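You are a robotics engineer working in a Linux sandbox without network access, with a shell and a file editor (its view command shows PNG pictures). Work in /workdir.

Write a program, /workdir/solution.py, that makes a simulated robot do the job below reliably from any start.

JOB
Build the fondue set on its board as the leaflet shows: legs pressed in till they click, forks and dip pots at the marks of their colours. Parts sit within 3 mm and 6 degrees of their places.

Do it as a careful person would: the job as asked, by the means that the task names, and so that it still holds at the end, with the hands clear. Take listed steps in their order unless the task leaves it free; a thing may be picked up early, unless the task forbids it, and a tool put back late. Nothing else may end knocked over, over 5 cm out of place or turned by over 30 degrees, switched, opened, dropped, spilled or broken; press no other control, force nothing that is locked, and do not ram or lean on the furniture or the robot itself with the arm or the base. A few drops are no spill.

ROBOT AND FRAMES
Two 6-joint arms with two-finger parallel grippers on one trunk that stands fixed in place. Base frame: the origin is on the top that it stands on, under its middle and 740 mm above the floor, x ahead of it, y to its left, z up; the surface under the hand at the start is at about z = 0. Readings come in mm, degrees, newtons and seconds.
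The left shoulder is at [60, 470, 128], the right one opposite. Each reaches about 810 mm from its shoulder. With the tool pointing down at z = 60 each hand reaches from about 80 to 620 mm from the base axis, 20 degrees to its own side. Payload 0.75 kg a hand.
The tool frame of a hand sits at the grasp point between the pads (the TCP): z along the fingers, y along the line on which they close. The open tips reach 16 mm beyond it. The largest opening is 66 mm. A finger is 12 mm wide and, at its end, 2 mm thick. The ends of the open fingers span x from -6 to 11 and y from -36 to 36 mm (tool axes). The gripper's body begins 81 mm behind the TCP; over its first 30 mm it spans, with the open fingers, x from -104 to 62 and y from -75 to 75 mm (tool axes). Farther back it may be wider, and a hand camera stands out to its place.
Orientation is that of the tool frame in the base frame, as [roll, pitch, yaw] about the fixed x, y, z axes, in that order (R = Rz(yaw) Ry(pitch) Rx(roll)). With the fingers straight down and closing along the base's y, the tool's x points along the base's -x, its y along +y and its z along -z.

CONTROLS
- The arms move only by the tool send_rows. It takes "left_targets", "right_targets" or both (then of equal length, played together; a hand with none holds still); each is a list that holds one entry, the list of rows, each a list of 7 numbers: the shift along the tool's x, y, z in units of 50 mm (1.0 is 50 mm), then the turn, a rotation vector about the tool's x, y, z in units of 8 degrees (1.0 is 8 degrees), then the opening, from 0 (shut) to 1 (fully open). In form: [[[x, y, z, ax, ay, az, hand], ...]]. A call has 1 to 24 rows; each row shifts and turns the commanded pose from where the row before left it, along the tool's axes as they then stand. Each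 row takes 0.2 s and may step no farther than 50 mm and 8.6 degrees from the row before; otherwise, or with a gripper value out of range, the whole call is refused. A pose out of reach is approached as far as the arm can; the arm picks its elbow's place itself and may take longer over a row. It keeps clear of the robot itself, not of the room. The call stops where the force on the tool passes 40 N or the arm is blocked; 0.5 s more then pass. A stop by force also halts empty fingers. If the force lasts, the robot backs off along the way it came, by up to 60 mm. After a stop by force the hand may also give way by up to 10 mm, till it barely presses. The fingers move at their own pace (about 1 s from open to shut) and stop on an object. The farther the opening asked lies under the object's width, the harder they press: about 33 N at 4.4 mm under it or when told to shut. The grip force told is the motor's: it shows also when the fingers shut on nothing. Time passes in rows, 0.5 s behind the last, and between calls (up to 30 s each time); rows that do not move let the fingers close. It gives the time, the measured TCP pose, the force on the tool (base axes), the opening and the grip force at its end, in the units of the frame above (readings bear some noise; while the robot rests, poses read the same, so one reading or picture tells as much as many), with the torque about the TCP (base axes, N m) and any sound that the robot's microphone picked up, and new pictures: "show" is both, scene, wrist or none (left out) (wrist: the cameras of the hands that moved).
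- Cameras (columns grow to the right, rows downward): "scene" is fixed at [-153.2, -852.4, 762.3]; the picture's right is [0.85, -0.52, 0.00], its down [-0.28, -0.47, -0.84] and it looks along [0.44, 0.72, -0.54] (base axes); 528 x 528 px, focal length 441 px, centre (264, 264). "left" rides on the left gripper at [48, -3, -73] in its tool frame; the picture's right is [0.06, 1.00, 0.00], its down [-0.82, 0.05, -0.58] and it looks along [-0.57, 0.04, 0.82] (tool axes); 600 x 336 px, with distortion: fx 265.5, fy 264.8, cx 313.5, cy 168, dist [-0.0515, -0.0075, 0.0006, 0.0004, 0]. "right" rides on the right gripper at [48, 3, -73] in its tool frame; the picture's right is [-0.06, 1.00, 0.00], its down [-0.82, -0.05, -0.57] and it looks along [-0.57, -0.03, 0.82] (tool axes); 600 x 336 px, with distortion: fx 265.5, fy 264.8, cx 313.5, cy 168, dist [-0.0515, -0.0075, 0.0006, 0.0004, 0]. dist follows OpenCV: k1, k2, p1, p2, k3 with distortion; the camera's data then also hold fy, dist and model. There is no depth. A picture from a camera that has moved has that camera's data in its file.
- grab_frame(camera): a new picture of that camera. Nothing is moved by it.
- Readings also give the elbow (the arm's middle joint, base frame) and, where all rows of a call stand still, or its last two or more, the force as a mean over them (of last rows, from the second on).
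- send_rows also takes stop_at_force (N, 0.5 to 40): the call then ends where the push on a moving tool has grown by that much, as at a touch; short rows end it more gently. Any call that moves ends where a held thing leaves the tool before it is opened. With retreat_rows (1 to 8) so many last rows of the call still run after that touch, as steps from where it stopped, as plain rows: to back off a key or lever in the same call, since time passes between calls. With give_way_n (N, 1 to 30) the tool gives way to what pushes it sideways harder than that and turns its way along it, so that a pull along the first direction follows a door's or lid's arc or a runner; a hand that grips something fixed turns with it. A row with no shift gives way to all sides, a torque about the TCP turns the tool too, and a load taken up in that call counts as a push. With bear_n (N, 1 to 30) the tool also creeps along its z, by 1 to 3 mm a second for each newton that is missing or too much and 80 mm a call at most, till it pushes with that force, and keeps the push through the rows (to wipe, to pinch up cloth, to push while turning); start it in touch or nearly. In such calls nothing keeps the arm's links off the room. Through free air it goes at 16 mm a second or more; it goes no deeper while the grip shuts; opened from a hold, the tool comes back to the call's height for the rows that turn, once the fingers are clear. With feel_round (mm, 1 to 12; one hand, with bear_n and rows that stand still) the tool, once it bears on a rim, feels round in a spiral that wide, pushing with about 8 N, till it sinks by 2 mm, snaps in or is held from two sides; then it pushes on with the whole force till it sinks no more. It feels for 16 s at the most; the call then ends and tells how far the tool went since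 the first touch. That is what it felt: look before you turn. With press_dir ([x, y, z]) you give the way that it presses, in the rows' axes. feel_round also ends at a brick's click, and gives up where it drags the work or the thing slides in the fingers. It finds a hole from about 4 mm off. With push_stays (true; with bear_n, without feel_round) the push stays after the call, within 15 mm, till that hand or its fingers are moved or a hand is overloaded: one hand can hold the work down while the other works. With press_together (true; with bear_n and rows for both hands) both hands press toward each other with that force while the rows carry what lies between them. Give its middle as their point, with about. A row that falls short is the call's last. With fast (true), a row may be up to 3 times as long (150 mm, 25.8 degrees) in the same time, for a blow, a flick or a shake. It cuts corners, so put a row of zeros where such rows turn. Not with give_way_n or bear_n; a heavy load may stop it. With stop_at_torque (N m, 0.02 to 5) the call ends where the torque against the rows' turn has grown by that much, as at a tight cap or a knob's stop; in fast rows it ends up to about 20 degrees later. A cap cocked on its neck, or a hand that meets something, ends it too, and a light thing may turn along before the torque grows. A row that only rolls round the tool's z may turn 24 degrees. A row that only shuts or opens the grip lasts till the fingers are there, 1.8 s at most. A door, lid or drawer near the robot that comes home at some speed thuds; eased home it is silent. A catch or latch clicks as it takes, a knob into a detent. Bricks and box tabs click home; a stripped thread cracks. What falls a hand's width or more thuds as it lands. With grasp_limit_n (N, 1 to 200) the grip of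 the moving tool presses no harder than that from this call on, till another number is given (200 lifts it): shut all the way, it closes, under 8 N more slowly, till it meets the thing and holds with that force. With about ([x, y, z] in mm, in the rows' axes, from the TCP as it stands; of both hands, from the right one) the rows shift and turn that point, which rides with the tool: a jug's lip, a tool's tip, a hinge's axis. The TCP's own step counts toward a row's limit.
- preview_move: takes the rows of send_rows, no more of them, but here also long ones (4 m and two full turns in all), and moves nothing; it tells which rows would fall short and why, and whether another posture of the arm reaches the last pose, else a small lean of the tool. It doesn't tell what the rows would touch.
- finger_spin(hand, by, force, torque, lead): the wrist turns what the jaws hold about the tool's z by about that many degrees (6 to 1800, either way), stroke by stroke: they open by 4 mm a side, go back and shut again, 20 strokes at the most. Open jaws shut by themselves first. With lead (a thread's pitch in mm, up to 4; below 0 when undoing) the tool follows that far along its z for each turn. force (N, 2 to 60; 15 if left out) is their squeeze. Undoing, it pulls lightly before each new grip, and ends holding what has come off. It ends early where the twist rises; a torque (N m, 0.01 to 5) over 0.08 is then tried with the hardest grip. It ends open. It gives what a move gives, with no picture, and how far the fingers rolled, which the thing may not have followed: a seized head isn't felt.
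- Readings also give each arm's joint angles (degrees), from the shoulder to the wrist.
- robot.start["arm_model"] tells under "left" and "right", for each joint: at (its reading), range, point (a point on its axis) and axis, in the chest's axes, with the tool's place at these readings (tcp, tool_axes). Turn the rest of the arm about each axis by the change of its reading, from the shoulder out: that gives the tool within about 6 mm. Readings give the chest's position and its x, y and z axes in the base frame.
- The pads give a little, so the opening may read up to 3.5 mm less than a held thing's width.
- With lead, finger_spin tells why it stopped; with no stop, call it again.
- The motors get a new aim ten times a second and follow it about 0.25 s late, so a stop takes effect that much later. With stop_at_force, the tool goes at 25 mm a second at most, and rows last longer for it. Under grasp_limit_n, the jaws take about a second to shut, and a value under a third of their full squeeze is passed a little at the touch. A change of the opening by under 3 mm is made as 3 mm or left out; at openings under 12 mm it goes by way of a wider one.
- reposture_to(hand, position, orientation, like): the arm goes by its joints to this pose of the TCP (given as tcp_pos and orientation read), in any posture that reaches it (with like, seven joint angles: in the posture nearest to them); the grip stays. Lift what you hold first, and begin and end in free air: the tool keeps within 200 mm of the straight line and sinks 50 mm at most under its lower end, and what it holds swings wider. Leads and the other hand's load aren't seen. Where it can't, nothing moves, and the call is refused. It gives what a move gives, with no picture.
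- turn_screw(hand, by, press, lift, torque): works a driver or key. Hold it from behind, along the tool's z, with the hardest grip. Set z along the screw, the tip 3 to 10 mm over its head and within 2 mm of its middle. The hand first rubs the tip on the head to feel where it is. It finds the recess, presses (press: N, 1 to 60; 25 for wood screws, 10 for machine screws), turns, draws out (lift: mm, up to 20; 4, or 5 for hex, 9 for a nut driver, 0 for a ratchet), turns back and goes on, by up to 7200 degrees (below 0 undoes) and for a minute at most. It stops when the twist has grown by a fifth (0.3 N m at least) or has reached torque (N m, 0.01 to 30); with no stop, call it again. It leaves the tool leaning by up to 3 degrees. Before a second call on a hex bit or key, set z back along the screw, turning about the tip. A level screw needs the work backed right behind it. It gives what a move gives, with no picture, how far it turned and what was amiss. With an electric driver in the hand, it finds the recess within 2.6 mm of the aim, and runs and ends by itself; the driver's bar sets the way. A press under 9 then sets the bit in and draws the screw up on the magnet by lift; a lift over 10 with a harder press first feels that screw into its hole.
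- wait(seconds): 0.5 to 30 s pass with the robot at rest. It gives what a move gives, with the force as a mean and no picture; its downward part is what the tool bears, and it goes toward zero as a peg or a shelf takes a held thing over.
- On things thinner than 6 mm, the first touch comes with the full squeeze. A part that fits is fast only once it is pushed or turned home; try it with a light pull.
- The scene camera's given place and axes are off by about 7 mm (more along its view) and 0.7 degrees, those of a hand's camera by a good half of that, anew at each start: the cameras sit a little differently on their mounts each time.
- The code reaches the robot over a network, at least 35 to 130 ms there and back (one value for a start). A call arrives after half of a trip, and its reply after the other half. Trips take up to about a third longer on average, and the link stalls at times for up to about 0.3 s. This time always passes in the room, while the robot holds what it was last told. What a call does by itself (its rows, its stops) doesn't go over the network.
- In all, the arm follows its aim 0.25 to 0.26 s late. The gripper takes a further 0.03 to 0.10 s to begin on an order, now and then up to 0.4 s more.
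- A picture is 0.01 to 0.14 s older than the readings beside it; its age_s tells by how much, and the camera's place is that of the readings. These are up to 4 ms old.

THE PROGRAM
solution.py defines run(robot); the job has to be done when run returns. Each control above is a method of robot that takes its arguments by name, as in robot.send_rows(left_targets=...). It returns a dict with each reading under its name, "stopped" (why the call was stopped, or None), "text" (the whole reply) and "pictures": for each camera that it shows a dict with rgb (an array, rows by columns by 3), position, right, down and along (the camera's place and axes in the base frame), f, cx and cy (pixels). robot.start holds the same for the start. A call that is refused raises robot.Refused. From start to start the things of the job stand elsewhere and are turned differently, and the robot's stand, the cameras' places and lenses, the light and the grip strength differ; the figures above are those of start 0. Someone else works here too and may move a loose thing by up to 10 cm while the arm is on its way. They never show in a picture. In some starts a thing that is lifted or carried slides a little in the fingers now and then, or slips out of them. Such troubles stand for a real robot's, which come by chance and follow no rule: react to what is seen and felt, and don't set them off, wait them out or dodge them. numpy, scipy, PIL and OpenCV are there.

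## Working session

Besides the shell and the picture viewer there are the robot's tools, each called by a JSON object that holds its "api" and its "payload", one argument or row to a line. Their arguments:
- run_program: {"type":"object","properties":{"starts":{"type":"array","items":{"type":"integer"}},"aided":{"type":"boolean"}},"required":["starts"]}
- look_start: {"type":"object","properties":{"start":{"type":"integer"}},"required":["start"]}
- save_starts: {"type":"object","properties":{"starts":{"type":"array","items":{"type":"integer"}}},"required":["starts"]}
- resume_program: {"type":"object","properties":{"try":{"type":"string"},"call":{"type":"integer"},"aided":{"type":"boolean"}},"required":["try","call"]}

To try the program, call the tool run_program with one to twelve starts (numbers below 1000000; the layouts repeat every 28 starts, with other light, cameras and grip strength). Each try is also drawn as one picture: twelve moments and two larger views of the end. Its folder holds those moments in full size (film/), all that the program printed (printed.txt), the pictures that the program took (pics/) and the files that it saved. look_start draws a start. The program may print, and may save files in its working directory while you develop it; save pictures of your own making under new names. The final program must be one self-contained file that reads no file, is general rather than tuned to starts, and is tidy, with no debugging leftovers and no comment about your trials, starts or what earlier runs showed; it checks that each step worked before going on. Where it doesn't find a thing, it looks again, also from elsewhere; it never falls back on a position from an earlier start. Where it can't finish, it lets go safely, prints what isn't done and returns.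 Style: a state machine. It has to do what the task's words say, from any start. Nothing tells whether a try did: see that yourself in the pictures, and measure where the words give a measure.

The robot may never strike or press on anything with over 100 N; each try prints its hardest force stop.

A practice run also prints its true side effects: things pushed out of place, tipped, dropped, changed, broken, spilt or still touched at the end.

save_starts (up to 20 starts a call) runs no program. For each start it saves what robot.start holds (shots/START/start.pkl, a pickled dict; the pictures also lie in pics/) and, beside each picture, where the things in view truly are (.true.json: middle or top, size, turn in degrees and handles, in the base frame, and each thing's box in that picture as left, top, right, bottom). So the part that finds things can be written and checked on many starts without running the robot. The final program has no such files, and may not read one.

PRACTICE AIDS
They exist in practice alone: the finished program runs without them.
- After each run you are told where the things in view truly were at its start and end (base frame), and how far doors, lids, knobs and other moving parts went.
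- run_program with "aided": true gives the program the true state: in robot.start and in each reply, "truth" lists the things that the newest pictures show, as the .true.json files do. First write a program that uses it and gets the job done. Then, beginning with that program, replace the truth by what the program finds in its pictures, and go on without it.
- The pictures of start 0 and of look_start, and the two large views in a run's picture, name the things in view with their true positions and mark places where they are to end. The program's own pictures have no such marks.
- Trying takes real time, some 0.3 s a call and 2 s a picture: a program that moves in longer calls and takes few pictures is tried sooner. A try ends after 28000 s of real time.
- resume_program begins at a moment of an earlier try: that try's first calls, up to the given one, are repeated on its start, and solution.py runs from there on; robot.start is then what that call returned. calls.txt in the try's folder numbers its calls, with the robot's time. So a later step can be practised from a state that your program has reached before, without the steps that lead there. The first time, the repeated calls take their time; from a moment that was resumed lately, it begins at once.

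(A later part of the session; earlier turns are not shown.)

```bash
cd /workdir; cat src/40_arm.py src/50_plan.py
```

```text
# ---------------------------------------------------------------- one arm

JOINT_NOISE = rad([0.04, 0.04, 0.04, 0.08, 0.08, 0.08])
JOINT_DRIFT = rad([0.12, 0.12, 0.12, 0.3, 0.3, 0.3])
LEAST_STEP = rad(0.15)
STIFFNESS = 1000 * np.array([100, 206, 330, 100, 120, 30])   # N mm per radian
HARDEST_PUSH = 35.0


class Halted(Exception):
    """A move didn't run to its end."""


class Arm:
    """Moves by joint angles, making up for friction, and knows where its tool truly is."""

    def __init__(self, robot, side):
        self.robot, self.side = robot, side
        self.shoulder = pose(np.add(robot.start["chest position"], (60, 470 if side == "left" else -470, 0)))
        self.base = shifted(self.shoulder, -300 * EX)
        self.offsets, self.drift = np.zeros((2, 6))
        self.doubt = np.diag(JOINT_DRIFT ** 2)
        self.heard = []
        self.read(robot.start)
        self.aim, self.wanted, self.looked_from = np.tile(self.q, (3, 1))
        self.way, self.extra_lag, self.lesson = np.ones(6, int), np.zeros((2, 6)), 0
        self.opening, self.gains = FULL_GAP, np.ones(3)
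        self.told_mount = inverse(forward(self.q)[0]) @ self.told_eye(robot.start["pictures"][side])
        self.mount, self.told_changes = self.told_mount, []

    def told_eye(self, picture):
        axes = Rotation.from_matrix(np.column_stack([picture[key] for key in ("right", "down", "along")]))
        return inverse(self.shoulder) @ pose(picture["position"], axes.as_matrix())

    def read(self, reply):
        self.reply = reply
        q = rad(np.delete(self.reading("joint angles"), 2)) * ((-1, 1, 1, -1, 1, -1) if self.side == "left" else 1)
        tool, jacobian = forward(q)
        miss = self.reading("tcp_pos") - (self.shoulder @ tool)[:3, 3]
        self.q = q + np.linalg.lstsq(jacobian[:3], miss, rcond=0.05)[0]
        self.gap = float(self.reading("finger_gap"))
        self.heard += [line for line in reply["text"].splitlines() if line.startswith("heard")]

    def reading(self, name):
        return np.array(self.reply[f"{self.side}_{name}"], float)

    def tool_at(self, q):
        return self.base @ forward(q + self.offsets + self.drift)[0]

    @property
    def tool(self):
        return self.tool_at(self.q)

    @property
    def solids(self):
        """A box round the arm as it stands."""
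        plane = self.base @ upright(0, 0, 0, self.q[0])
        reach, _, height = apply(inverse(plane), self.tool[:3, 3])
        return carried([box(-150, reach + 105, -85, 85, height - 25, 400)], plane)

    def joints_for(self, tool):
        return backward(inverse(self.base) @ tool) - self.offsets - self.drift

    def jacobian(self, point=(0, 0, 0)):
        """In the board's axes, for a point that rides with the tool."""
        jacobian = np.kron(np.eye(2), self.base[:3, :3]) @ forward(self.q + self.offsets + self.drift)[1]
        jacobian[:3] += np.cross(jacobian[3:].T, self.tool[:3, :3] @ point).T
        return jacobian

    def lag(self, q):
        """How far the aim has to lie beyond q for each joint to get there in its present way."""
        reach = UPPER_ARM[0] * np.cos(q[1]) + UPPER_ARM[2] * np.sin(q[1]) + FOREARM * np.sin(q[1] + q[2])
        usual = rad([[-0.08, -0.005 * max(reach, 150), -0.8, -0.12, -0.15, -0.12], [0.08, -0.1, -0.3, 0.12, 0.15, 0.12]])
        return (usual + self.extra_lag)[self.way, np.arange(6)]

    def send(self, rows):
        """Plays rows of shift (mm), turn (radians) and the present opening."""
        for first in range(0, len(rows), 24):
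            scaled = [[*(row[:3] / 50).tolist(), *(deg(row[3:]) / 8).tolist(), self.opening / FULL_GAP]
                      for row in rows[first:first + 24]]
            self.read(self.robot.send_rows(**{f"{self.side}_targets": [scaled]}))
            trace("send", self, rows=len(scaled), options={})  #D
            if self.reply["stopped"]:
                reason = self.reply["stopped"]
                self.retake_aim()
                raise Halted(reason)

    def retake_aim(self):
        """Puts the commanded pose where the arm is, so that it is known again."""
        position, orientation = self.reading("tcp_pos"), self.reading("orientation")
        self.read(self.robot.reposture_to(hand=self.side, position=position.tolist(), orientation=orientation.tolist(),
                                          like=self.reading("joint angles").tolist()))
        axes = Rotation.from_euler("xyz", orientation, degrees=True).as_matrix()
        self.aim, self.lesson = backward(inverse(self.shoulder) @ pose(position, axes)), 0
        trace("retake", self)  #D

    def follow(self, path, free=True):
        """Runs through joint angles, one row each. What is missed in free air is made up next time."""
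        missed = np.clip(self.wanted - self.q, -0.03, 0.03)
        self.extra_lag = np.clip(self.extra_lag + self.lesson * missed, -0.05, 0.05)
        at, run, rows = self.q.copy(), np.zeros(6), []
        for goal, ahead in zip(path, [*path[1:], path[-1]]):
            moving = abs(ahead - at) > LEAST_STEP
            way = np.where(moving, ahead > at, self.way)
            run = run * (way == self.way) + moving * abs(ahead - at)
            self.way, at = way, np.where(moving, ahead, at)
            aim = goal + self.lag(goal)
            rows += rows_between(self.aim, aim)
            self.aim = aim
        self.wanted = path[-1]
        self.lesson = free * (run > rad(0.8)) * np.where(self.way == [[0], [1]], 0.5, 0.25)
        self.send(rows + [np.zeros(6)] * 2)
        trace("follow", self, at=self.wanted, moved=run > 0, free=free)  #D
        if free and abs(self.wanted - self.q).max() > rad(4):
            self.retake_aim()
            raise Halted("the arm fell short")

    def sweep(self, corners):
        """Runs smoothly through joint angles that may lie far apart."""
        dense = np.vstack([np.linspace(a, b, 12, endpoint=False) for a, b in zip([self.q, *corners], corners)]
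                          + [corners[-1]])
        tools = [forward(q)[0] for q in dense]
        steps = [twist_between(a, b) for a, b in zip(tools, tools[1:])]
        rows = np.cumsum([0] + [max(norm(step[:3]) / 32, deg(norm(step[3:])) / 6, deg(abs(change).max()) / 7, 1e-6)
                                for step, change in zip(steps, np.diff(dense, axis=0))])
        count = int(rows[-1]) + 4
        pace = np.minimum(np.minimum(np.arange(1, count + 1), np.arange(count, 0, -1)), 4)
        marks = np.cumsum(pace) / pace.sum() * rows[-1]
        self.follow(np.column_stack([np.interp(marks, rows, angles) for angles in dense.T]))

    def line(self, start, goal, step):
        twist = twist_between(start, goal)
        count = int(max(norm(twist[:3]) / step, deg(norm(twist[3:])) / 3)) + 1
        return [self.joints_for(nudged(start, share * twist)) for share in np.linspace(0, 1, count + 1)]

    def straight(self, goal, step=8.0, free=True):
        """Moves the tool along a line, `step` mm a row."""
        self.follow(self.line(self.tool, goal, step), free)

    def run_up(self, goal, back):
        """Comes to a pose from some way back. The joints stick on short moves, but repeat such a run well."""
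        start = shifted(goal, back)
        self.follow(self.line(self.tool, start, 8) + self.line(start, goal, 6))
        self.lesson = 0.6

    def steer(self, aim):
        rows, self.aim = rows_between(self.aim, aim), aim
        self.send([row / 2 for row in rows for _ in range(2)] + [np.zeros(6)] * 2)

    @property
    def clicked(self):
        return any("snap" in line or "click" in line for line in self.heard)

    def press_down(self):
        """Presses ever harder till it clicks, and eases off. Each joint is loaded by its share, so that
        the tool keeps its place."""
        start, resting, jacobian = self.tool, self.aim, self.jacobian()
        for _ in range(16):
            astray = twist_between(start, self.tool)
            trace("push", self, astray=astray * np.r_[1, 1, 1, 57.3, 57.3, 57.3], f=self.reading("force"), gap=self.gap)  #D
            if self.clicked or astray[2] < -9 or norm(self.reading("force")) > HARDEST_PUSH:
                break
            astray[2] = 0
            self.steer(self.aim - 3 * jacobian[2] / STIFFNESS - 0.5 * np.linalg.solve(jacobian, astray))
        self.steer(resting)
        self.lesson = 0

    def grip(self, opening):
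        if opening != self.opening:
            self.opening = float(opening)
            self.send([np.zeros(6)] * 3)

    def look(self):
        """Takes a picture. The camera's pose that comes with it is the finest reading of the joints."""
        picture = self.robot.grab_frame(camera=self.side)["pictures"][self.side]
        eye = self.told_eye(picture)
        self.told_changes.append(twist_between(self.told_mount, inverse(forward(self.q)[0]) @ eye))
        self.q = backward(eye @ inverse(nudged(self.told_mount, np.median(self.told_changes, 0))))
        view = View(picture, self.tool @ self.mount, self.gains)
        self.gains = view.gains
        view.hidden = view.cover([apply(self.tool, hull) for hull in finger_hulls(self.gap)], 3)
        trace("look", self, view=view, pic=picture)  #D
        return view

    def correct(self, view, solids):
        """Takes up what the board, if it is in view, tells about the joints' present errors."""
        kept = np.exp(-norm(self.q - self.looked_from) / 0.7)
        self.drift, self.looked_from = kept * self.drift, self.q.copy()
        self.doubt = kept ** 2 * self.doubt + np.diag((1 - kept ** 2) * JOINT_DRIFT ** 2 + JOINT_NOISE ** 2)
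        view.eye, jacobian, tool = self.tool @ self.mount, self.jacobian(), self.tool
        prior = jacobian @ self.doubt @ jacobian.T + spread(0.1, 0.1, 0.1, 0.02, 0.02, 0.02)
        fit = fit_outline(board_sights(view, solids), pose(), prior, tool[:3, 3], (6, 4, 2.5, 2))
        trace("correct", self, view=view, fit=fit, tool=tool)  #D
        if fit.matched > 15 and fit.share > 0.45:
            gain = self.doubt @ jacobian.T @ np.linalg.inv(prior)
            self.drift += gain @ twist_between(tool, inverse(fit.frame) @ tool)
            self.doubt -= gain @ (prior - fit.covariance) @ gain.T
            view.eye = self.tool @ self.mount


def rows_between(start, end):
    """Rows that take the commanded pose from one set of joint angles to the next."""
    before, after = forward(start)[0], forward(end)[0]
    step = twist_between(pose(), inverse(before) @ after)
    if norm(step[:3]) < 48 and norm(step[3:]) < rad(8.4):
        return [step]
    return rows_between(start, (start + end) / 2) + rows_between((start + end) / 2, end)


def board_sights(view, solids):
    """The board's and the bridge's edges, each with a mask of what may stand before them."""
    solids = [solid for solid in solids if solid is not BOARD[0]]
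    above = [solid for solid in solids if solid.top > BRIDGE_TOP + 1]
    return [(view, view.cover([solid.surface(20) for solid in some]), edges)
            for some, edges in ((solids, BOARD_EDGES), (above, BRIDGE_EDGES))]


# ---------------------------------------------------------------- calibration

class Calibration:
    """Finds an arm's place, its joints' offsets and its camera's seat from pictures of the board."""

    def __init__(self, arm):
        self.arm, self.shots, self.sightings = arm, [], []
        view = arm.look()
        tool = arm.tool
        fit = fit_outline([(view, 0 * view.hidden, finger_edges(arm.gap))], tool, spread(5, 5, 5, 0.3, 0.3, 0.3),
                          view.eye[:3, 3], (32, 24, 16, 10, 6, 3, 2))
        self.mount_doubt = np.full(3, 4.0)
        if fit.share > 0.5:
            arm.mount, self.mount_doubt = inverse(fit.frame) @ view.eye, np.full(3, 1.0)
        trace("fingers", arm, view=view, fit=fit)  #D
        self.first_base, self.first_mount, self.unknowns = arm.base, arm.mount, np.zeros(17)

    def model(self, unknowns):
        return (nudged(self.first_base, unknowns[:6]), np.r_[0, unknowns[6:11]],
                nudged(self.first_mount, unknowns[11:]))

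    def eye(self, unknowns, q):
        base, offsets, mount = self.model(unknowns)
        return base @ forward(q + offsets)[0] @ mount

    def add(self):
        """Takes a picture and uses it if it shows the board. Tells whether it did."""
        view = self.arm.look()
        self.shots.append((self.arm.q, view))
        places = places_around((0, 0), 56 if self.sightings else (120, 320), 4, rad(np.arange(-12, 13, 3)))
        guesses = [pose()] * bool(self.sightings)
        for signs in (BRIDGE_SIGNS, DIP_MARK_SIGNS):
            guesses += [frame for score, frame in best_places(signs, [(view, view.hidden)], places) if score > 0.3]
        found = self.sight(self.arm.q, view, guesses, (16, 12, 9, 6, 4, 2.5, 2))
        if found:
            self.solve()
        return found

    def sight(self, q, view, guesses, windows):
        eye, fits = view.eye, []
        for guess in guesses:
            view.eye = inverse(guess) @ eye
            fit = fit_outline(board_sights(view, BOARD), pose(), spread(15, 15, 15, 4, 4, 4), view.eye[:3, 3], windows)
            fits.append((fit, inverse(fit.frame) @ view.eye))
        fit, view.eye = max(fits, key=lambda entry: entry[0].matched, default=(None, eye))
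        trace("sight", self.arm, view=view, fit=fit)  #D
        if fit is None or fit.matched < 100 or fit.share < 0.6:
            return False
        self.sightings.append((q, view.eye, fit.covariance))
        return True

    def solve(self):
        whitening = []
        for q, eye, covariance in self.sightings:
            slopes = np.column_stack([twist_between(self.eye(self.unknowns, q), self.eye(self.unknowns, q + change))
                                      for change in np.diag(JOINT_NOISE)])
            whitening.append(np.linalg.inv(np.linalg.cholesky(2 * covariance + slopes @ slopes.T)))
        doubts = np.r_[1e3, 1e3, 2, rad([0.4, 0.4, 8, 0.3, 0.3, 4, 4, 4]), self.mount_doubt, rad([0.4, 0.4, 0.4])]

        def misses(unknowns):
            return np.concatenate([unknowns / doubts] + [weights @ twist_between(self.eye(unknowns, q), eye)
                                                         for weights, (q, eye, _) in zip(whitening, self.sightings)])
        self.unknowns = least_squares(misses, self.unknowns, x_scale=np.minimum(doubts, 10), loss="soft_l1", f_scale=2).x
        self.arm.base, self.arm.offsets, self.arm.mount = self.model(self.unknowns)
        trace("calib", self.arm, x=self.unknowns, res=misses(self.unknowns))  #D

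    def finish(self):
        """Measures all pictures anew from the model so far, and gives them with their final poses."""
        self.sightings = []
        for q, view in self.shots:
            view.eye = self.eye(self.unknowns, q)
            self.sight(q, view, [pose()], (6, 4, 2.5, 2))
        self.solve()
        for q, view in self.shots:
            view.eye = self.eye(self.unknowns, q)
        return [view for _, view in self.shots]


# ---------------------------------------------------------------- planning

HEADINGS = rad(np.arange(0, 360, 15))
STANDOFF, HOVER = 55.0, 22.0
WANTED_ROOM = np.array([6.0, 14.0, 30.0, 12.0])     # round the tips, the fingers, the body and links, the load

# Ways out of a path's end: so far back along the fingers, up, towards the shoulder, and leaning by so many degrees.
RANDOM = np.random.default_rng(0)
PLAIN_LIFTS = [(back, rise, pull, 0) for rise, pull in ((30, 0), (70, 0), (120, 0), (120, 70), (180, 40), (180, 120))
               for back in (0, 40)]
LIFTS = np.vstack([PLAIN_LIFTS, RANDOM.uniform((0, 0, -80, -8), (70, 260, 200, 30), (70, 4))])
LIFT_PAIRS = [*((k, k) for k in range(len(PLAIN_LIFTS))), *product(range(len(PLAIN_LIFTS)), repeat=2),
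              *RANDOM.integers(len(LIFTS), size=(3000, 2))]


def room_around(arm, angles, gap, solids, load=None):
    """For each set of joint angles, the room that the tips, the fingers, the body and the load have."""
    tools = np.array([arm.tool_at(q) for q in angles])
    fingers = np.vstack(finger_points(gap))
    groups = [fingers[fingers[:, 2] > 5], fingers[fingers[:, 2] <= 5], GRIPPER_BODY] + [load] * (load is not None)
    groups = [points @ tools[:, :3, :3].transpose(0, 2, 1) + tools[:, None, :3, 3] for points in groups]
    elbows = apply(arm.base, [turn(q[0] * EZ) @ turn(q[1] * EY) @ UPPER_ARM for q in angles])
    wrists = tools[:, :3, 3] - HAND * tools[:, :3, 2]
    links = [np.linspace(elbows, wrists, 12, axis=1), np.linspace(elbows, (elbows + arm.base[:3, 3]) / 2, 6, axis=1)]
    groups[2] = np.concatenate([groups[2], *(link - 32 * EZ for link in links)], 1)
    room = np.column_stack([clearance(points, solids) for points in groups])
    room[:, 1] = np.minimum(room[:, 1], [room_at_foot(q) for q in angles])
    return room


def room_at_foot(q):
    """How much nearer the hand may come to its arm's foot before the robot holds it back."""
    x, y, z = apply(forward(q)[0], [(3, -39, -43), (3, 0, -43), (3, 39, -43), (-98, 0, -25)]).T
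    return (norm([x, y, np.maximum(z + 68, 0)], axis=0) - (140, 140, 140, 76)).min()


def reaches(q):
    return within_limits(q) and q[2] > rad(26)


def pose_costs(arm, tools, gap, solids):
    """How awkward and how tight each tool pose is; infinite where it can't be taken."""
    angles = np.array([arm.joints_for(tool) for tool in tools])
    costs, good = np.full(len(tools), np.inf), np.array([reaches(q) for q in angles])
    if good.any():
        room = room_around(arm, angles[good], gap, solids) / WANTED_ROOM[:3]
        q = deg(angles[good])
        awkward = (np.maximum(50 - q[:, 2], 0) / 13) ** 2 + (q[:, 3] / 70) ** 2 + (q[:, 5] / 170) ** 4
        costs[good] = np.where(room.min(1) > 0.2, awkward + 6 * (np.maximum(1 - room, 0) ** 2).sum(1), np.inf)
    return costs


def grasp_pose(kind, angle, hand, lean):
    """The tool's pose in a part's frame: at an angle round the part, facing either way along its rim."""
    axes = tool_axes(angle + hand * np.pi / 2, rad(lean))
    return pose(polar(angle, kind.pinch[0]) + kind.pinch[1] * EZ - axes @ kind.pads, axes)


def grasp_styles(kind):
    return list(product((1, -1) if kind.pinch[0] else (1,), kind.leans))


def backed_off(tool, distance=STANDOFF):
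    return tool @ pose(-distance * EZ)


def handling_costs(arm, kind, grips, frames, solids):
    """The cost of coming to, holding and raising a part, for pairs of its frames and tool poses in them."""
    tools = [frame @ grip for frame, grip in zip(frames, grips)]
    costs = pose_costs(arm, tools, kind.opening, solids)
    for change in (backed_off, lambda tool: shifted(tool, (kind.sink + HOVER) * EZ)):
        good = np.flatnonzero(np.isfinite(costs))
        if len(good):
            costs[good] += 0.4 * pose_costs(arm, [change(tools[k]) for k in good], kind.opening, solids)
    if kind.hangs:
        sight_lines = [np.linspace(apply(frame, (kind.shows_from + 3) * EZ), (tool @ arm.mount)[:3, 3], 21)[4:16]
                       for frame, tool in zip(frames, tools)]
        costs += 2 * np.maximum(1 - clearance(np.array(sight_lines), solids) / 8, 0)
    return costs


def grasp_costs(arm, kind, frame, solids):
    """Costs by style and angle for a part at this frame. A handle keeps the fingers away."""
    grips = [grasp_pose(kind, angle, *style) for style in grasp_styles(kind) for angle in HEADINGS]
    return handling_costs(arm, kind, grips, [frame] * len(grips), solids).reshape(-1, len(HEADINGS))


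def style_costs(kind):
    costs = np.array([[0.4 * kind.leans.index(lean)] * len(HEADINGS) for _, lean in grasp_styles(kind)])
    if kind is POT:
        costs[:, abs(wrap(HEADINGS)) < rad(35)] = np.inf
    return costs


def best_transfer(kind, picks, places, turns):
    """The least cost, style, angle and turn (in steps of HEADINGS) to take a part and set it down."""
    table = np.array([style_costs(kind) + picks + np.roll(places, -steps, 1) for steps in turns])
    which, style, angle = np.unravel_index(table.argmin(), table.shape)
    return table.min(), style, angle, turns[which]


@dataclass
class Transfer:
    arm: Arm
    grasp: np.ndarray       # the tool's pose in the part's frame
    origin: np.ndarray
    goal: np.ndarray
    final: bool
    entered: int = 0        # how many of the part's entries are in the goal
    jams: int = 0


def resting_places(part, solids):
    """Where one arm can leave a part for the other: in the bridge's holes if it can't stand by itself."""
    if part.kind.hangs:
        return [upright(*at, BRIDGE_TOP - part.kind.hangs) for at in FORK_MARKS.values()
                if all(solid.distance((*at, BRIDGE_TOP + 20)) > 10 for solid in solids)]
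    spots = [(x, y, 0) for x in range(-240, 200, 40) for y in range(-440, 441, 40)]
    spots += [(x, y, BOARD_TOP) for x in (-34, 34) for y in (-125, -155) if part.kind in (POT, LID)]
    spots += [(x, 155, BRIDGE_TOP) for x in (-50, 0, 50) if part.kind in (BURNER, SNUFFER)]
    return [upright(*spot) for spot in spots if stands_free(part.kind.solids[:1], upright(*spot), solids)]


def stands_free(shape, frame, solids):
    points = apply(frame, np.vstack([solid.surface() for solid in shape]))
    others = [solid for solid in solids if solid.top > frame[2, 3] + 1]
    return all(solid.distance(np.vstack([points, frame[:3, 3]]).T).min() > 16 for solid in others)


def plan_transfer(arms, part, solids):
    """The next move of a part: to its seat, or else to a place from which the other arm gets it there."""
    kind, count = part.kind, len(HEADINGS)
    seat_turns = range(0, count, count // kind.turns)
    variety = RANDOM.uniform(0, part.failures, style_costs(kind).shape)
    picks = {arm: grasp_costs(arm, kind, part.frame, solids) + variety for arm in arms}
    seats = {arm: grasp_costs(arm, kind, part.seat, solids) for arm in arms}
    options = [(best_transfer(kind, picks[arm], seats[arm], seat_turns), arm, part.seat, True) for arm in arms]
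    if min(option[0][0] for option in options) > 10:
        for giver, taker in (arms, arms[::-1]):
            if np.isinf(picks[giver].min() + seats[taker].min()):
                continue
            rests = sorted(resting_places(part, solids),
                           key=lambda rest: max(norm(rest[:2, 3] - arm.base[:2, 3]) for arm in arms))
            for rest in rests[:10]:
                given, taken = (grasp_costs(arm, kind, rest, solids) for arm in (giver, taker))
                for steps in range(count if kind.turns < count else 1):
                    first = best_transfer(kind, picks[giver], given, [steps] if kind.turns < count else range(count))
                    second = best_transfer(kind, np.roll(taken, -steps, 1), seats[taker], seat_turns)
                    if np.isfinite(first[0] + second[0]) and (
                            kind is not POT or stands_free(kind.solids, rest @ upright(0, 0, 0, HEADINGS[steps]), solids)):
                        options.append(((first[0] + second[0] + 6, *first[1:]), giver, rest, False))
    (cost, style, angle, steps), arm, goal, final = min(options, key=lambda option: option[0][0])
    trace("plan", arm, part=part.name, cost=cost, style=grasp_styles(kind)[style], angle=15 * angle, steps=steps, goal=goal[:3, 3], final=final)  #D
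    if np.isinf(cost):
        return plan_transfer(arms, replace(part, kind=LYING_RING), solids) if kind is RING else None
    grasp = grasp_pose(kind, HEADINGS[angle], *grasp_styles(kind)[style])
    return Transfer(arm, grasp, part.frame, goal @ upright(0, 0, 0, HEADINGS[steps]), final)


def plan_path(arm, goal, gap, solids, load=None):
    """Corners of a path in joint angles with room on all sides; less is asked near its ends."""
    ends = np.array([arm.q, goal])
    end_room = room_around(arm, ends, gap, solids, load)
    end_places = np.array([arm.tool_at(q)[:3, 3] for q in ends])

    def raised(q, back, rise, pull=0, lean=0):
        tool = backed_off(arm.tool_at(q), back)
        outward = polar(q[0] + yaw_of(arm.base))
        moved = nudged(tool, np.r_[rise * EZ - pull * outward, rad(lean) * np.cross(outward, EZ)])
        angles = arm.joints_for(moved)
        angles[5] = q[5] + wrap(angles[5] - q[5])
        return np.clip(angles, JOINT_LOW + rad([0, 0, 5, 0, 0, 0]), JOINT_HIGH)

    def shortfall(corners):
        dense = np.vstack([np.linspace(a, b, int(np.abs((b - a) * (500, 500, 400, 250, 250, 120)).max() / 14) + 2)
                           for a, b in zip(corners, corners[1:])])
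        away = norm(np.array([arm.tool_at(q)[:3, 3] for q in dense])[:, None] - end_places, axis=-1)
        wanted = np.minimum((np.minimum(end_room, 14) - 2 + 0.15 * away[:, :, None]).min(1), 24)
        room = room_around(arm, dense, gap, solids, load)
        return (wanted - room).max() if (room > np.minimum(end_room.min(0) - 2, 3)).all() else np.inf

    @lru_cache(None)
    def way_out(end, which):
        back, rise = LIFTS[which, :2]
        corners = [ends[end], raised(ends[end], back, np.clip(25 - back, 0, rise)), raised(ends[end], *LIFTS[which])]
        return shortfall(corners), corners

    least, best, effort = shortfall(ends), [goal], 0
    for first, last in LIFT_PAIRS:
        if least <= 1 or effort > 150:
            break
        (short_out, out), (short_in, into) = way_out(0, first), way_out(1, last)
        if max(short_out, short_in) < least - 1:
            effort += 1
            short = max(short_out, short_in, shortfall([out[-1], into[-1]]))
            if short < least - 1:
                least, best = short, out[1:] + into[::-1]
    trace("path", arm, short=least, effort=effort, rise=max(arm.tool_at(q)[2, 3] for q in best))  #D
    return best if np.isfinite(least) else None


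def viewpoints(arm, target, distance, solids, leans=(0, 15, 30)):
    """Joint angles from which the camera has the target between its fingers' tips, the best first."""
    sight = arm.mount[:3, 3] + distance * np.array([-np.sin(rad(21)), 0, np.cos(rad(21))])
    styles = list(product(HEADINGS, leans))
    tools = [pose(target - axes @ sight, axes) for axes in (tool_axes(heading, rad(lean)) for heading, lean in styles)]
    costs = pose_costs(arm, tools, FULL_GAP + 30, solids) + [abs(lean) / 30 for _, lean in styles]
    return [arm.joints_for(tools[k]) for k in np.argsort(costs) if costs[k] < 5]


def most_varied(candidates, count):
    """The first candidate, and those that differ most from all chosen before."""
    chosen = candidates[:1]
    while len(chosen) < min(count, len(candidates)):
        chosen.append(max(candidates, key=lambda q: min(norm((q - other) * (2, 1, 1, 2, 2, 1)) for other in chosen)))
    return chosen


def overlook(arm, bearing, radius, heading=0, height=300, lean=0):
    """Joint angles high above the table. Bearing and heading count in degrees towards the other arm."""
    inward = -1 if arm.side == "left" else 1
    place = polar(rad(inward * bearing), radius) + (height - arm.shoulder[2, 3]) * EZ
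    return backward(pose(place, tool_axes(rad(inward * (bearing + heading)), rad(lean)))) - arm.offsets
```

```bash
cd /workdir; cat src/10_geom.py src/60_scene.py
```

```text
"""Builds the fondue set on its board, in the order of the leaflet.

All planning is done in the board's frame: the origin lies on the table under the
middle of the burner's recess, x points to the far side, y to the fork bridge, z up.
Each arm is calibrated against the marks on the board with its own hand camera.
Lengths are in mm; angles are in radians unless a name or a call says degrees.
"""
from contextlib import suppress
from dataclasses import dataclass, field, replace
from enum import Enum, auto
from functools import lru_cache
from itertools import product

import cv2
import numpy as np
from scipy.optimize import least_squares
from scipy.spatial.transform import Rotation

rad, deg, norm = np.radians, np.degrees, np.linalg.norm
EX, EY, EZ = np.eye(3)


# ---------------------------------------------------------------- poses

def turn(vector):
    return cv2.Rodrigues(np.asarray(vector, float))[0]


def turn_vector(matrix):
    return Rotation.from_matrix(matrix).as_rotvec()


def pose(position=(0, 0, 0), axes=None):
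    out = np.eye(4)
    out[:3, 3] = position
    if axes is not None:
        out[:3, :3] = axes
    return out


def upright(x, y, z=0.0, yaw=0.0):
    return pose((x, y, z), turn(yaw * EZ))


def level(frame, z=None):
    """The frame stood upright, at another height if one is given."""
    return upright(*frame[:2, 3], frame[2, 3] if z is None else z, yaw_of(frame))


def inverse(frame):
    return pose(-frame[:3, :3].T @ frame[:3, 3], frame[:3, :3].T)


def apply(frame, points):
    return np.asarray(points, float) @ frame[:3, :3].T + frame[:3, 3]


def nudged(frame, twist):
    """The frame shifted by twist[:3] and turned about its own origin by twist[3:]."""
    return pose(frame[:3, 3] + twist[:3], turn(twist[3:]) @ frame[:3, :3])


def shifted(frame, shift):
    return pose(frame[:3, 3] + shift, frame[:3, :3])


def twist_between(start, end):
    return np.r_[end[:3, 3] - start[:3, 3], turn_vector(end[:3, :3] @ start[:3, :3].T)]


def spread(*sigmas):
    """Covariance of a twist from three lengths and three angles in degrees."""
    return np.diag(np.r_[sigmas[:3], rad(sigmas[3:])] ** 2)


def wrap(angle):
    return (angle + np.pi) % (2 * np.pi) - np.pi


def yaw_of(frame):
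    return np.arctan2(frame[1, 0], frame[0, 0])


def tilt_of(frame):
    return np.arccos(np.clip(frame[2, 2], -1, 1))


def polar(angle, radius=1.0):
    angle = np.asarray(angle, float)
    return radius * np.stack([np.cos(angle), np.sin(angle), 0 * angle], -1)


def tool_axes(heading, lean=0.0):
    """Fingers down, the camera facing `heading`, the tips swung forward by `lean`."""
    return turn(heading * EZ) @ turn((np.pi - lean) * EY)


# ---------------------------------------------------------------- arm kinematics

UPPER_ARM, FOREARM, HAND = np.array([59.55, 0.0, 300.0]), 300.0, 199.7
JOINT_LOW = rad([-170, -100, 21, -120, 15, -168])
JOINT_HIGH = rad([170, 67, 170, 120, 122, 168])


def forward(q):
    """Tool pose in the shoulder's frame and its Jacobian."""
    waist = turn(q[0] * EZ)
    upper = waist @ turn(q[1] * EY)
    fore = upper @ turn(q[2] * EY)
    rolled = fore @ turn(q[3] * EZ)
    hand = rolled @ turn(q[4] * EY) @ turn(q[5] * EZ)
    elbow = upper @ UPPER_ARM
    wrist = elbow + FOREARM * fore[:, 2]
    tcp = wrist + HAND * hand[:, 2]
    axes = np.array([EZ, waist[:, 1], waist[:, 1], fore[:, 2], rolled[:, 1], hand[:, 2]])
    levers = tcp - np.array([0 * elbow, 0 * elbow, elbow, wrist, wrist, wrist])
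    return pose(tcp, hand), np.vstack([np.cross(axes, levers).T, axes.T])


def backward(tool):
    """Elbow-up joint angles for a tool pose in the shoulder's frame, stretched if too far."""
    wrist = tool[:3, 3] - HAND * tool[:3, 2]
    upper, kink = norm(UPPER_ARM), np.arctan2(UPPER_ARM[0], UPPER_ARM[2])
    bend = np.arccos(np.clip((wrist @ wrist - upper ** 2 - FOREARM ** 2) / (2 * upper * FOREARM), -1, 1))
    waist = np.arctan2(wrist[1], wrist[0])
    shoulder = (np.arctan2(np.hypot(*wrist[:2]), wrist[2]) - kink
                - np.arctan2(FOREARM * np.sin(bend), upper + FOREARM * np.cos(bend)))
    rest = (turn(waist * EZ) @ turn((shoulder + bend + kink) * EY)).T @ tool[:3, :3]
    return np.array([waist, shoulder, bend + kink, np.arctan2(rest[1, 2], rest[0, 2]),
                     np.arccos(np.clip(rest[2, 2], -1, 1)), np.arctan2(rest[2, 1], -rest[2, 0])])


def within_limits(q):
    return bool((q > JOINT_LOW).all() and (q < JOINT_HIGH).all())



# ---------------------------------------------------------------- what stands where

STANDING = spread(6, 6, 0.7, 0.7, 0.7, 5)
NEARBY = spread(6, 6, 1.2, 0.1, 0.1, 3)
CLOSE_BY = spread(1.2, 1.2, 1.2, 0.05, 0.05, 0.3)
LEVEL = spread(3, 3, 0.3, 0.2, 0.2, 3)
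ASKEW = spread(3, 3, 3, 3, 3, 3)
STUCK = spread(3, 3, 6, 0.2, 0.2, 3)
TABLE_PLACES = places_around((0, 0), (372, 900), 6)


class Scene:
    """The fixtures and the parts, as far as they have been seen."""

    def __init__(self):
        self.parts = parts_in_order()
        self.fixtures, self.surroundings = {"board": BOARD}, []

    def solids(self, without=None):
        groups = [*self.fixtures.values(), *(part.solids for part in self.parts if part is not without)]
        return [solid for group in groups for solid in group]

    def obstacles(self, without=None):
        return self.solids(without) + self.surroundings

    def mask(self, view, frame, kind, without):
        """Hides what may stand between the camera and a part at this frame."""
        middle, eye = apply(frame, kind.pinch[1] * EZ), view.eye[:3, 3]
        rays = np.linspace(middle, eye, 30)[1:].T
        reach = kind.solids[0].half[0] + 25
        before = [solid for solid in self.solids(without) if solid is not BOARD[0] and solid.distance(rays).min() < reach
                  and solid.top > apply(frame, kind.shows_from * EZ)[2] + 2
                  and solid.distance(eye) < norm(middle - eye)]
        return view.cover([solid.surface(20) for solid in before], 2)

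    def fit(self, part, views, guess, prior=STANDING, pivot=None, windows=(12, 9, 6, 4, 2.5, 2)):
        sights = [(view, self.mask(view, guess, part.kind, part), part.kind.edges) for view in views]
        fit = fit_outline(sights, guess, prior, pivot, windows, floor_under(guess))
        trace("fit", None, part=part.name, views=views, masks=[s[1] for s in sights], guess=guess, fit=fit)  #D
        return fit

    def resting(self, part, views, frame):
        """Fits a part as resting level at the frame's height, unless it clearly doesn't."""
        other, snug = (self.fit(part, views, frame, prior) for prior in (STUCK if part.kind.hangs else ASKEW, LEVEL))
        return snug if snug.score > 0.78 * other.score else other

    def sights(self, views):
        return [(view, view.cover([BOARD[1].surface(40)], 0)) for view in views]

    def heights(self, part, places):
        """The top of whatever the part would stand on at each place."""
        heights = np.zeros(len(places))
        for solid in self.obstacles(part):
            distances = solid.distance(np.c_[places[:, :2], np.full(len(places), solid.frame[2, 3])].T)
            heights = np.maximum(heights, solid.top * (distances < 0.4 * part.kind.solids[0].half[0]))
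        return heights

    def confirm(self, part, views, candidates):
        """The frame of the part if its outline shows at one of the (score, frame) candidates."""
        found, sights = [], self.sights(views)
        for score, guess in candidates:
            middle = apply(guess, part.kind.pinch[1] * EZ)
            near = sorted((view for view, mask in sights if shows(view, view.hidden if part.kind.hangs else mask, middle)),
                          key=lambda view: norm(view.eye[:3, 3] - middle))[:3]
            if score > 0.5 and near:
                frame = upright(*self.fit(part, near, guess).frame[:2, 3], guess[2, 3])
                if part.kind is RING:
                    frame = frame @ upright(0, 0, 0, ring_yaw(near, frame))
                if part.kind is POT:
                    frame = handle_search(views, frame)[1]
                fit = self.resting(part, near, frame) if part.handled else self.fit(part, near, frame, windows=(5, 4, 2.5, 2))
                trace("cand", None, part=part.name, score=score, fit=fit)  #D
                if fit.matched > 25 and fit.share > 0.45:
                    found.append((score * fit.share, fit.frame if part.handled else level(fit.frame, guess[2, 3])))
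        return max(found, key=lambda entry: entry[0])[1] if found else None

    def find_leaflet(self, views):
        places = places_around((250, 50), (130, 250), 10, rad(np.arange(-36, 37, 3)))
        score, frame = best_places(LEAFLET_SIGNS, self.sights(views), places)[0]
        trace("leaflet", None, score=score, frame=frame)  #D
        if score > 0.7:
            self.fixtures["leaflet"] = carried(LEAFLET, frame)

    def find_rack(self, views):
        """Finds the rack by the forks that are still in it, and with it all that it holds."""
        sights = self.sights(views)
        stock = [part for part in self.parts if part.in_rack]
        forks = [part for part in stock if part.kind is not LEG]
        if len(forks) < 2:
            return
        signs = [replace(sign, points=apply(part.stored, sign.points)) for part in forks for sign in part.kind.signs]
        edges = [edge for part in forks for edge in carried(part.kind.edges, part.stored)]
        places = places_around((0, 560), (300, 360), 8, rad(np.arange(-84, 85, 6)))
        score, frame = best_places(signs, sights, places)[0]
        near = [(view, mask, edges) for view, mask in sights if shows(view, mask, frame[:3, 3] + 150 * EZ)]
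        if score > 0.55 and near:
            fit = fit_outline(near, frame, spread(6, 6, 1, 0.3, 0.3, 4))
            trace("rack", None, score=score, fit=fit)  #D
            if fit.share > 0.35:
                self.fixtures["rack"] = carried(RACK, level(fit.frame, 0))
                for part in stock:
                    part.frame = level(fit.frame, 0) @ part.stored

    def find_on_table(self, part, views):
        on_stand = part.kind is RING and not part.handled
        places = TABLE_PLACES[self.heights(part, TABLE_PLACES) <= RING_STAND_TOP * on_stand]
        candidates = best_places(part.kind.signs, self.sights(views), places, RING_STAND_TOP * on_stand, 3)
        part.frame = self.confirm(part, views, candidates)
        if on_stand and part.frame is not None:
            self.fixtures["stand"] = carried(RING_STAND, level(part.frame, 0))

    def find_near(self, part, views, last):
        """Looks for a part at its last place, in its seat, and on whatever there is around."""
        candidates = [(1, level(frame)) for frame in [last] + [part.seat] * part.handled]
        if not part.kind.hangs and part.kind is not LEG_PIN:
            places = places_around(last[:2, 3], 180, 4)
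            heights = self.heights(part, places)
            for z in np.unique(heights[heights < 170]):
                candidates += best_places(part.kind.signs, self.sights(views), places[heights == z], z, 3)
        part.frame = self.confirm(part, views, candidates)
        if part.frame is None and part.in_rack:
            self.find_rack(views)

    def find_all(self, views):
        """Looks for whatever is still missing. Tells whether all has been found."""
        if "leaflet" not in self.fixtures:
            self.find_leaflet(views)
        if any(part.in_rack and part.frame is None for part in self.parts):
            self.find_rack(views)
        for part in sorted(self.parts, key=lambda part: part.kind is BURNER):
            if part.frame is None and part.stored is None:
                self.find_on_table(part, views)
        return "leaflet" in self.fixtures and all(part.frame is not None for part in self.parts)


def floor_under(frame):
    """The height under which a part is hidden in the board."""
    return BOARD_TOP if BOARD[0].distance((*frame[:2, 3], 1))[0] == 0 else -np.inf


def shows(view, mask, point):
    return view.depth(point) > 40 and sample(mask, view.project(point[None, None]), 1)[0, 0] == 0


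def handle_search(views, frame):
    """How well the pot's handle shows beside its body, and the pot's frame turned that way."""
    body = apply(frame, POT.solids[0].surface())
    places = places_around(frame[:2, 3], 0, 1, rad(np.arange(0, 360, 2)))
    return best_places(HANDLE_SIGNS, [(view, view.cover([body], 1)) for view in views], places, frame[2, 3])[0]


def ring_yaw(views, frame):
    """The turn at which the ring's three holes differ most from the band round them."""
    def contrast(view, yaw):
        holes = apply(upright(*frame[:3, 3], yaw), np.c_[SOCKETS, np.full(3, 6.0)])[:, None]
        inner, outer = (view.project(holes + circles(0, radius, count=8)) for radius in (1.8, 6.5))
        change = norm(sample(view.rgb, inner) - np.median(sample(view.rgb, outer), 1)[:, None], axis=-1).mean(1)
        return np.minimum(change, 30) @ (sample(view.hidden, outer, 1).max(1) == 0)
    return max(rad(np.arange(-60, 60, 2)), key=lambda yaw: sum(contrast(view, yaw) for view in views))
```

```bash
cd /workdir; cat src/30_models.py; cat dev/seg.sh; cat tmp/pa.sh
```

```text
# ---------------------------------------------------------------- solids

@dataclass(eq=False)
class Solid:
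    """A box or, if `round`, a cylinder along its z, given by its middle and half sizes."""
    half: np.ndarray
    round: bool
    frame: np.ndarray

    def distance(self, points):
        """From points given as three rows of coordinates; zero inside."""
        x, y, z = abs(self.frame[:3, :3].T @ (np.reshape(points, (3, -1)) - self.frame[:3, 3:]))
        x, y = (np.sqrt(x * x + y * y), 0) if self.round else (x, y)
        return np.sqrt(sum(np.maximum(value - half, 0) ** 2 for value, half in zip((x, y, z), self.half)))

    def surface(self, step=12):
        counts = np.ceil(2 * self.half / step).astype(int) + 1
        if self.round:
            points = np.vstack([circles(z, self.half[0], count=3 * counts[0] + 3)
                                for z in np.linspace(-1, 1, counts[2]) * self.half[2]])
            return apply(self.frame, points)
        grid = np.array(list(product(*[np.linspace(-1, 1, count) for count in counts])))
        return apply(self.frame, grid[abs(grid).max(1) == 1] * self.half)

    @property
    def extent(self):
        return abs(self.frame[:3, :3]) @ self.half

    @property
    def top(self):
        return self.frame[2, 3] + self.extent[2]


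def box(x0, x1, y0, y1, z0, z1):
    low, high = np.array([x0, y0, z0], float), np.array([x1, y1, z1], float)
    return Solid((high - low) / 2, False, pose((high + low) / 2))


def post(radius, z0, z1, x=0.0, y=0.0):
    return Solid(np.array([radius, radius, (z1 - z0) / 2]), True, pose((x, y, (z0 + z1) / 2)))


def clearance(clouds, solids):
    """The least distance, up to 30 mm, from each cloud of points to the solids or the table."""
    clouds = np.ascontiguousarray(clouds.transpose(2, 0, 1))
    low, high = clouds.min(2).T, clouds.max(2).T
    least = np.minimum(low[:, 2], 30)
    for solid in solids:
        middle, extent = solid.frame[:3, 3], solid.extent
        near = np.maximum(middle - extent - high, low - middle - extent).max(1) < least
        if near.any():
            least[near] = np.minimum(least[near], solid.distance(clouds[:, near]).reshape(near.sum(), -1).min(1))
    return least


# ---------------------------------------------------------------- the gripper, in the tool's frame

FULL_GAP = 66.0
PAD_X = 2.0
GRIPPER_BODY = np.vstack([solid.surface(step) for solid, step in (
    (box(-25, 25, -75, 75, -106, -79), 14), (box(-105, -39, -28, 28, -140, -96), 16),
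    (box(36, 62, -12, 12, -92, -66), 14), (box(-32, 26, -34, 34, -235, -125), 30))])


def finger_points(gap):
    """Points on the two fingers, from sections given as z, least x, greatest x and thickness."""
    sections = np.array([(18, -5, 9, 2.5), (-38, -15, 21, 21), (-45, -17, 26, 29), (-81, -24, 26, 42)])
    depths = np.r_[np.linspace(18, -38, 8), -45, -57, -69]
    least, most, thick = (np.interp(-depths, -sections[:, 0], sections[:, k]) for k in (1, 2, 3))
    return [np.array([(x, side * (gap / 2 + y), z) for z, a, b, c in zip(depths, least, most, thick)
                      for x in (a, (a + b) / 2, b) for y in (0, c)]) for side in (-1, 1)]


def finger_hulls(gap):
    """What the camera sees of the fingers, as convex pieces."""
    tip = [(x, y, 17.5) for x in (-4, 7.5) for y in (0.6, 1.5)] + [(-17, 2.5, -58), (20.5, 20, -39), (-10, 20, -39)]
    root = [(-17, 2.5, -58), (21, 8, -41), (21.5, 31, -41), (19, 35, -44), (5, 42, -64)]
    return [(np.array(hull) + gap / 2 * EY) * (1, side, 1) for hull in (tip, root) for side in (-1, 1)]


def finger_edges(gap):
    lines = [((-3.9, 1.2, 15), (-13.5, 1.2, -38), -EY), ((8.6, 0.9, 14), (18, 15.7, -25), EY + EZ),
             ((6.5, 0.3, 16.6), (-1.7, 1.1, 18.8), EZ - EY)]
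    return [border((start + gap / 2 * EY) * (1, side, 1), (end + gap / 2 * EY) * (1, side, 1), out * (1, side, 1), "dark")
            for start, end, out in lines for side in (-1, 1)]


# ---------------------------------------------------------------- the fixtures

BOARD_TOP, RECESS_FLOOR, BRIDGE_TOP = 22.0, 11.0, 130.0
FORK_MARKS = {"purple": (50, 135), "white": (0, 135), "blue": (-50, 135),
              "green": (50, 175), "yellow": (0, 175), "red": (-50, 175)}
DIP_MARKS = {"blue": (68, -155), "yellow": (0, -155), "green": (-68, -155)}
SOCKETS = polar(rad([0, 240, 120]), 66)[:, :2]

BOARD = [box(-105, 105, -186, 200, 0, BOARD_TOP), box(-90, 90, 115, 195, 118, BRIDGE_TOP),
         post(5, BOARD_TOP, 118, 78, 155), post(5, BOARD_TOP, 118, -78, 155)]
BOARD_EDGES = [
    rim(31, 22.2, "dark"), border((105, -180, 22), (105, 190, 22), EX), border((-105, -180, 22), (-105, 190, 22), -EX),
    *(edge for at in SOCKETS for edge in carried([rim(4.15, 22.5, "dark"), rim(8.9, 22.7)], upright(*at))),
    *(edge for colour, at in DIP_MARKS.items()
      for edge in carried([rim(31, 22.5, colour), rim(25.3, 22.5, colour, hollow=True)], upright(*at)))]
BRIDGE_EDGES = [
    *(border((x, 118, 130.3), (x, 192, 130.3), np.sign(x) * EX) for x in (-90, 90)),
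    *(border((-85, y, 130.3), (85, y, 130.3), np.sign(y - 155) * EY) for y in (115, 195)),
    *(edge for colour, at in FORK_MARKS.items()
      for edge in carried([rim(14.9, 130.9, colour), rim(4.75, 130.9, "dark")], upright(*at)))]
BRIDGE_SIGNS = [Sign(circles(131, 10, count=6) + (*FORK_MARKS[colour], 0), colour)
                for colour in ("purple", "green", "blue", "red", "yellow", "white")]
DIP_MARK_SIGNS = [Sign(circles(22.5, 28, count=14) + (*at, 0), colour) for colour, at in DIP_MARKS.items()]

RACK = [box(-100, 100, -62, 65, 0, 20), box(-90, 90, -20, 60, 116, 128),
        box(-90, -76, -16, 56, 20, 116), box(76, 90, -16, 56, 20, 116)]
RACK_FORKS = {"purple": (0, 40), "green": (50, 0), "red": (0, 0), "blue": (-50, 40), "yellow": (50, 40),
              "white": (-50, 0)}
RACK_LEGS = [(60, -44), (0, -44), (-60, -44)]

RING_STAND_TOP = 18.0
RING_STAND = [box(-81, 81, 22, 34, 0, 18), box(-81, 81, -34, -22, 0, 18), box(-11, 11, -22, 22, 0, 12)]

LEAFLET = [box(0, 190, -215, 215, 0, 5), *carried([box(0, 40, -215, 215, 0, 320)], pose(axes=turn(rad(14) * EY)))]
LEAFLET_SIGNS = [Sign(np.linspace((2, -200, 6), (2, 200, 6), 12), "cream"),
                 Sign(np.linspace((-12, -200, 0), (-12, 200, 0), 12), "cream", False),
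                 Sign(np.array([(x, y, 0) for x in (0, 10) for y in (-225, 225)]), "cream", False)]

# In the robot's base frame: the arms' feet, the scene camera's stand and the limits of the working space.
ROBOT = [*(post(radius, 0, top, 60, y) for y in (-470, 470) for radius, top in ((108, 15), (76, 85), (60, 160))),
         post(60, 0, 120, -22), post(35, 0, 500, -22), box(-260, -30, -70, 70, 0, 700),
         box(800, 900, -900, 900, 0, 900),
         box(-200, 900, 870, 900, 0, 900), box(-200, 900, -900, -870, 0, 900)]


# ---------------------------------------------------------------- the parts

@dataclass(eq=False)
class Kind:
    """What a part looks like and how it is handled. Its frame stands upright under its middle."""
    edges: list
    solids: list
    signs: list
    pinch: tuple        # radius and height of the point between the pads
    depth: float        # how far that point lies beyond the TCP
    width: float        # what the fingers close on
    opening: float      # the gap with which they come and go
    leans: tuple        # degrees, the best first
    sink: float         # how deep it enters its seat
    turns: int = 24     # its symmetry
    play: float = 0.5   # how well it is lined up before it is lowered
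    shows_from: float = 8   # the height at which its edges begin
    hangs: float = 0    # how deep it hangs in a hole of the bridge, if it can't stand by itself
    shoulder: float = 0     # how high above its foot it grows wider, if that goes into the seat too

    @property
    def pads(self):
        """The point between the pads, in the tool's frame."""
        return np.array([PAD_X, 0, self.depth])

    @property
    def entries(self):
        """The heights above the seat at which it has to be lined up."""
        return [self.sink] + [self.sink - self.shoulder] * bool(self.shoulder)


HANDLE = pose((0, 0, 32.5), turn(rad(82) * EY))

BURNER = Kind([rim(19.95, 35.1, "dark", 1), rim(19.9, 34.1, "dark", -1), rim(29.6, 35.1), rim(29.7, 1.5, side=-1)],
              [post(30, 0, 35)],
              [Sign(circles(35, 25), "cream"), Sign(circles(33, 6, 13, count=6), "black"),
               Sign(circles(35, 38), "cream", False), Sign(circles(35, 40), "black", False)],
              (0, 24), 8, 60, 66, (5, 15, 25, -5, -15), 11)
SNUFFER = Kind([rim(26.78, 9, "brass", 1), rim(26.76, 7.6, "brass", -1), rim(7.25, 23.1, "dark", 1),
                flanks(6.5, 14, 7.4, 22, "dark")], [post(27, 0, 10), post(8, 10, 24)],
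               [Sign(circles(9, 20), "brass"), Sign(circles(22, 2, count=3), "black"),
                Sign(circles(9, 34), "brass", False)],
               (0, 19), 9.5, 14.4, 34, (5, 15, 25, -5), 8)
LEG = Kind([flanks(6.3, 21, 6.3, 72, "dark"), rim(7.6, 11, "dark", -1), rim(7.8, 81, "dark", 1),
            rim(7.8, 81, "bright", -1), flanks(2.9, 84, 1.6, 87)],
           [post(8, 11, 81), post(3.5, 0, 87)], [Sign(np.linspace(18 * EZ, 76 * EZ, 8), "black")],
           (0, 62), 6, 12.6, 32, (10, 20, 0, 30, 36), 11, shows_from=11, hangs=11)
# A leg slides through the fingers before it clicks, so it is pressed on its collar, astride its pin.
LEG_PIN = replace(LEG, pinch=(0, 83), depth=15.5, width=5.6, opening=9, leans=(10, 20, 30), sink=0, hangs=0)
RING = Kind([rim(76.8, 6, "dark", 1), rim(76.8, 0.3, "dark", -1), rim(45.4, 6, "dark", -1, True),
             rim(45.2, 1, "dark", 1, True),
             *(edge for at in SOCKETS for edge in carried([rim(3.4, 6)], upright(*at)))], [post(77, 0, 6)],
            [Sign(circles(6, 54, 70), "black"), Sign(circles(6, 87, count=14), "black", False),
             Sign(circles(6, 12, 30, count=6), "black", False)],
            (61, 3), 10, 31.5, 44, (0, 10, 20), 6, 3)
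LYING_RING = replace(RING, depth=16.5)      # off its rest, only the fingers' tips get beside it
POT = Kind([rim(59.7, 62.6, "red", hollow=True), rim(64.25, 63.1, side=1), rim(63.25, 15.8, side=-1),
            *carried([flanks(8.1, 80, 9.6, 116, "red")], HANDLE)],
           [post(65, 0, 63), *carried([post(11, 62, 124)], HANDLE)],
           [Sign(circles(62, 62.3, count=16), "red"), Sign(circles(62, 25, 50), "cream"),
            Sign(circles(62, 90), "red", False)],
           (61.5, 45), 2, 5, 28, (0, 10, 20), 8, 1)
HANDLE_SIGNS = [Sign(apply(HANDLE, np.linspace(85 * EZ, 118 * EZ, 6)), "red"),
                *(Sign(apply(HANDLE, [(0, y, z) for y in (-24, 24) for z in (100, 110, 120)]), tone, False)
                  for tone in ("red", "cream"))]
LID = Kind([rim(64.5, 11.4, side=1), rim(64.5, 8, side=-1), rim(11.3, 39.3, side=1)],
           [post(65, 0, 14), post(35, 14, 22), post(13, 22, 40)],
           [Sign(circles(14, 30, 56), "red"), Sign(circles(10, 76, count=14), "red", False)],
           (0, 35), 8, 24, 46, (5, 15, 25, 35), 8)


def dip_kind(colour):
    return Kind([rim(22.45, 37.5, colour, hollow=True), rim(25.85, 37.1, side=1), flanks(24.2, 8, 25.5, 33),
                 rim(24.1, 2.75, side=-1)], [post(26, 0, 38)],
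                [Sign(circles(37, 24.3, count=14), colour), Sign(circles(37, 7, 16, count=6), "cream"),
                 Sign(circles(37, 45), colour, False)],
                (0, 28), 5, 51, 66, (5, 15, 25, -5, -15), 11)


def fork_kind(colour):
    contrast = None if colour == "white" else colour
    return Kind([flanks(6.95, 106, 6.9, 135), flanks(6.9, 135, 6.3, 153, contrast), rim(5, 159.8, contrast, 1),
                 rim(6.2, 102, side=-1)], [post(7, 102, 160), post(2, 0, 102)],
                [Sign(np.linspace(108 * EZ, 156 * EZ, 8), colour)],
                (0, 128), 6, 13.8, 28, (5, 13, -3, 21, 30, 40), 102,
                play=0.8, shows_from=102, hangs=101, shoulder=86)


@dataclass(eq=False)
class Part:
    name: str
    kind: Kind
    seat: np.ndarray
    stored: np.ndarray = None   # its place in the rack
    frame: np.ndarray = None
    handled: bool = False
    placed: bool = False
    clicked: bool = False
    moves: int = 0
    failures: int = 0

    @property
    def in_rack(self):
        return self.stored is not None and not self.handled

    @property
    def solids(self):
        return [] if self.frame is None else carried(self.kind.solids, self.frame)

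    def sits_at(self, frame, tolerance):
        """Whether the part, found at this frame, is in its seat."""
        miss = apply(frame - self.seat, self.kind.pinch[1] * EZ)
        return (norm(miss[:2]) < tolerance and abs(miss[2]) < 3.5 and tilt_of(frame) < rad(4)
                and (self.kind is not POT or abs(yaw_of(frame)) < rad(4)))

    def settle(self, frame):
        """Notes where the part has come to rest. A leg in its socket is done only once it has clicked."""
        is_leg = self.kind in (LEG, LEG_PIN)
        self.placed = self.clicked or self.sits_at(frame, 4 if is_leg else min(2.1 + 0.3 * self.failures, 2.8))
        self.frame = self.seat if self.placed else frame
        if is_leg:
            self.kind, self.placed = LEG_PIN if self.placed else LEG, self.clicked


def parts_in_order():
    return [Part("burner", BURNER, upright(0, 0, RECESS_FLOOR)),
            Part("snuffer", SNUFFER, upright(0, 0, RECESS_FLOOR + 27.5)),
            *(Part(f"leg {k + 1}", LEG, upright(*SOCKETS[k], 12.5), upright(*RACK_LEGS[k], 9))
              for k in range(3)),
            Part("trivet ring", RING, upright(0, 0, 93.5)),
            Part("pot", POT, upright(0, 0, 92.3)),
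            Part("lid", LID, upright(0, 0, 148.3)),
            *(Part(f"{colour} dip pot", dip_kind(colour), upright(*at, RECESS_FLOOR))
              for colour, at in DIP_MARKS.items()),
            *(Part(f"{colour} fork", fork_kind(colour), upright(*at, BRIDGE_TOP - 101),
                   upright(*RACK_FORKS[colour], 26))
              for colour, at in FORK_MARKS.items())]
#!/bin/bash
# seg.sh RUN from to [exclude-regex]: trace between two calls
awk -v a=$2 -v b=$3 '$1+0>=a && $1+0<=b' /workdir/runs/$1/trace.txt | grep -v "${4:- fit part\|correct v\| path \|cand part\|retake\|=====\|follow\|graspmiss}" | sed 's/  */ /g; s/\[ /[/g; s/ \]/]/g; s/held change=\[[^]]*\]/held/; s/ at=.*view/ v/; s/^\([0-9]*\) [0-9]*/\1/' | cut -c1-${W:-170}
(timeout 560 python3 tmp/plan_all.py $(seq 0 2 27) > tmp/pa0.txt 2>&1 &  timeout 560 python3 tmp/plan_all.py $(seq 1 2 27) > tmp/pa1.txt 2>&1; wait); cat tmp/pa0.txt tmp/pa1.txt | sort -n | python3 -c "
import sys,re
for l in sys.stdin:
    h,*r=l.strip().split(' s ',1)
    if not r: print(l);continue
    b=[x for x in r[0].split(' | ') if re.search(r'$1',x)]
    if b: print(h.split()[0],*b,sep=' | ')"
```

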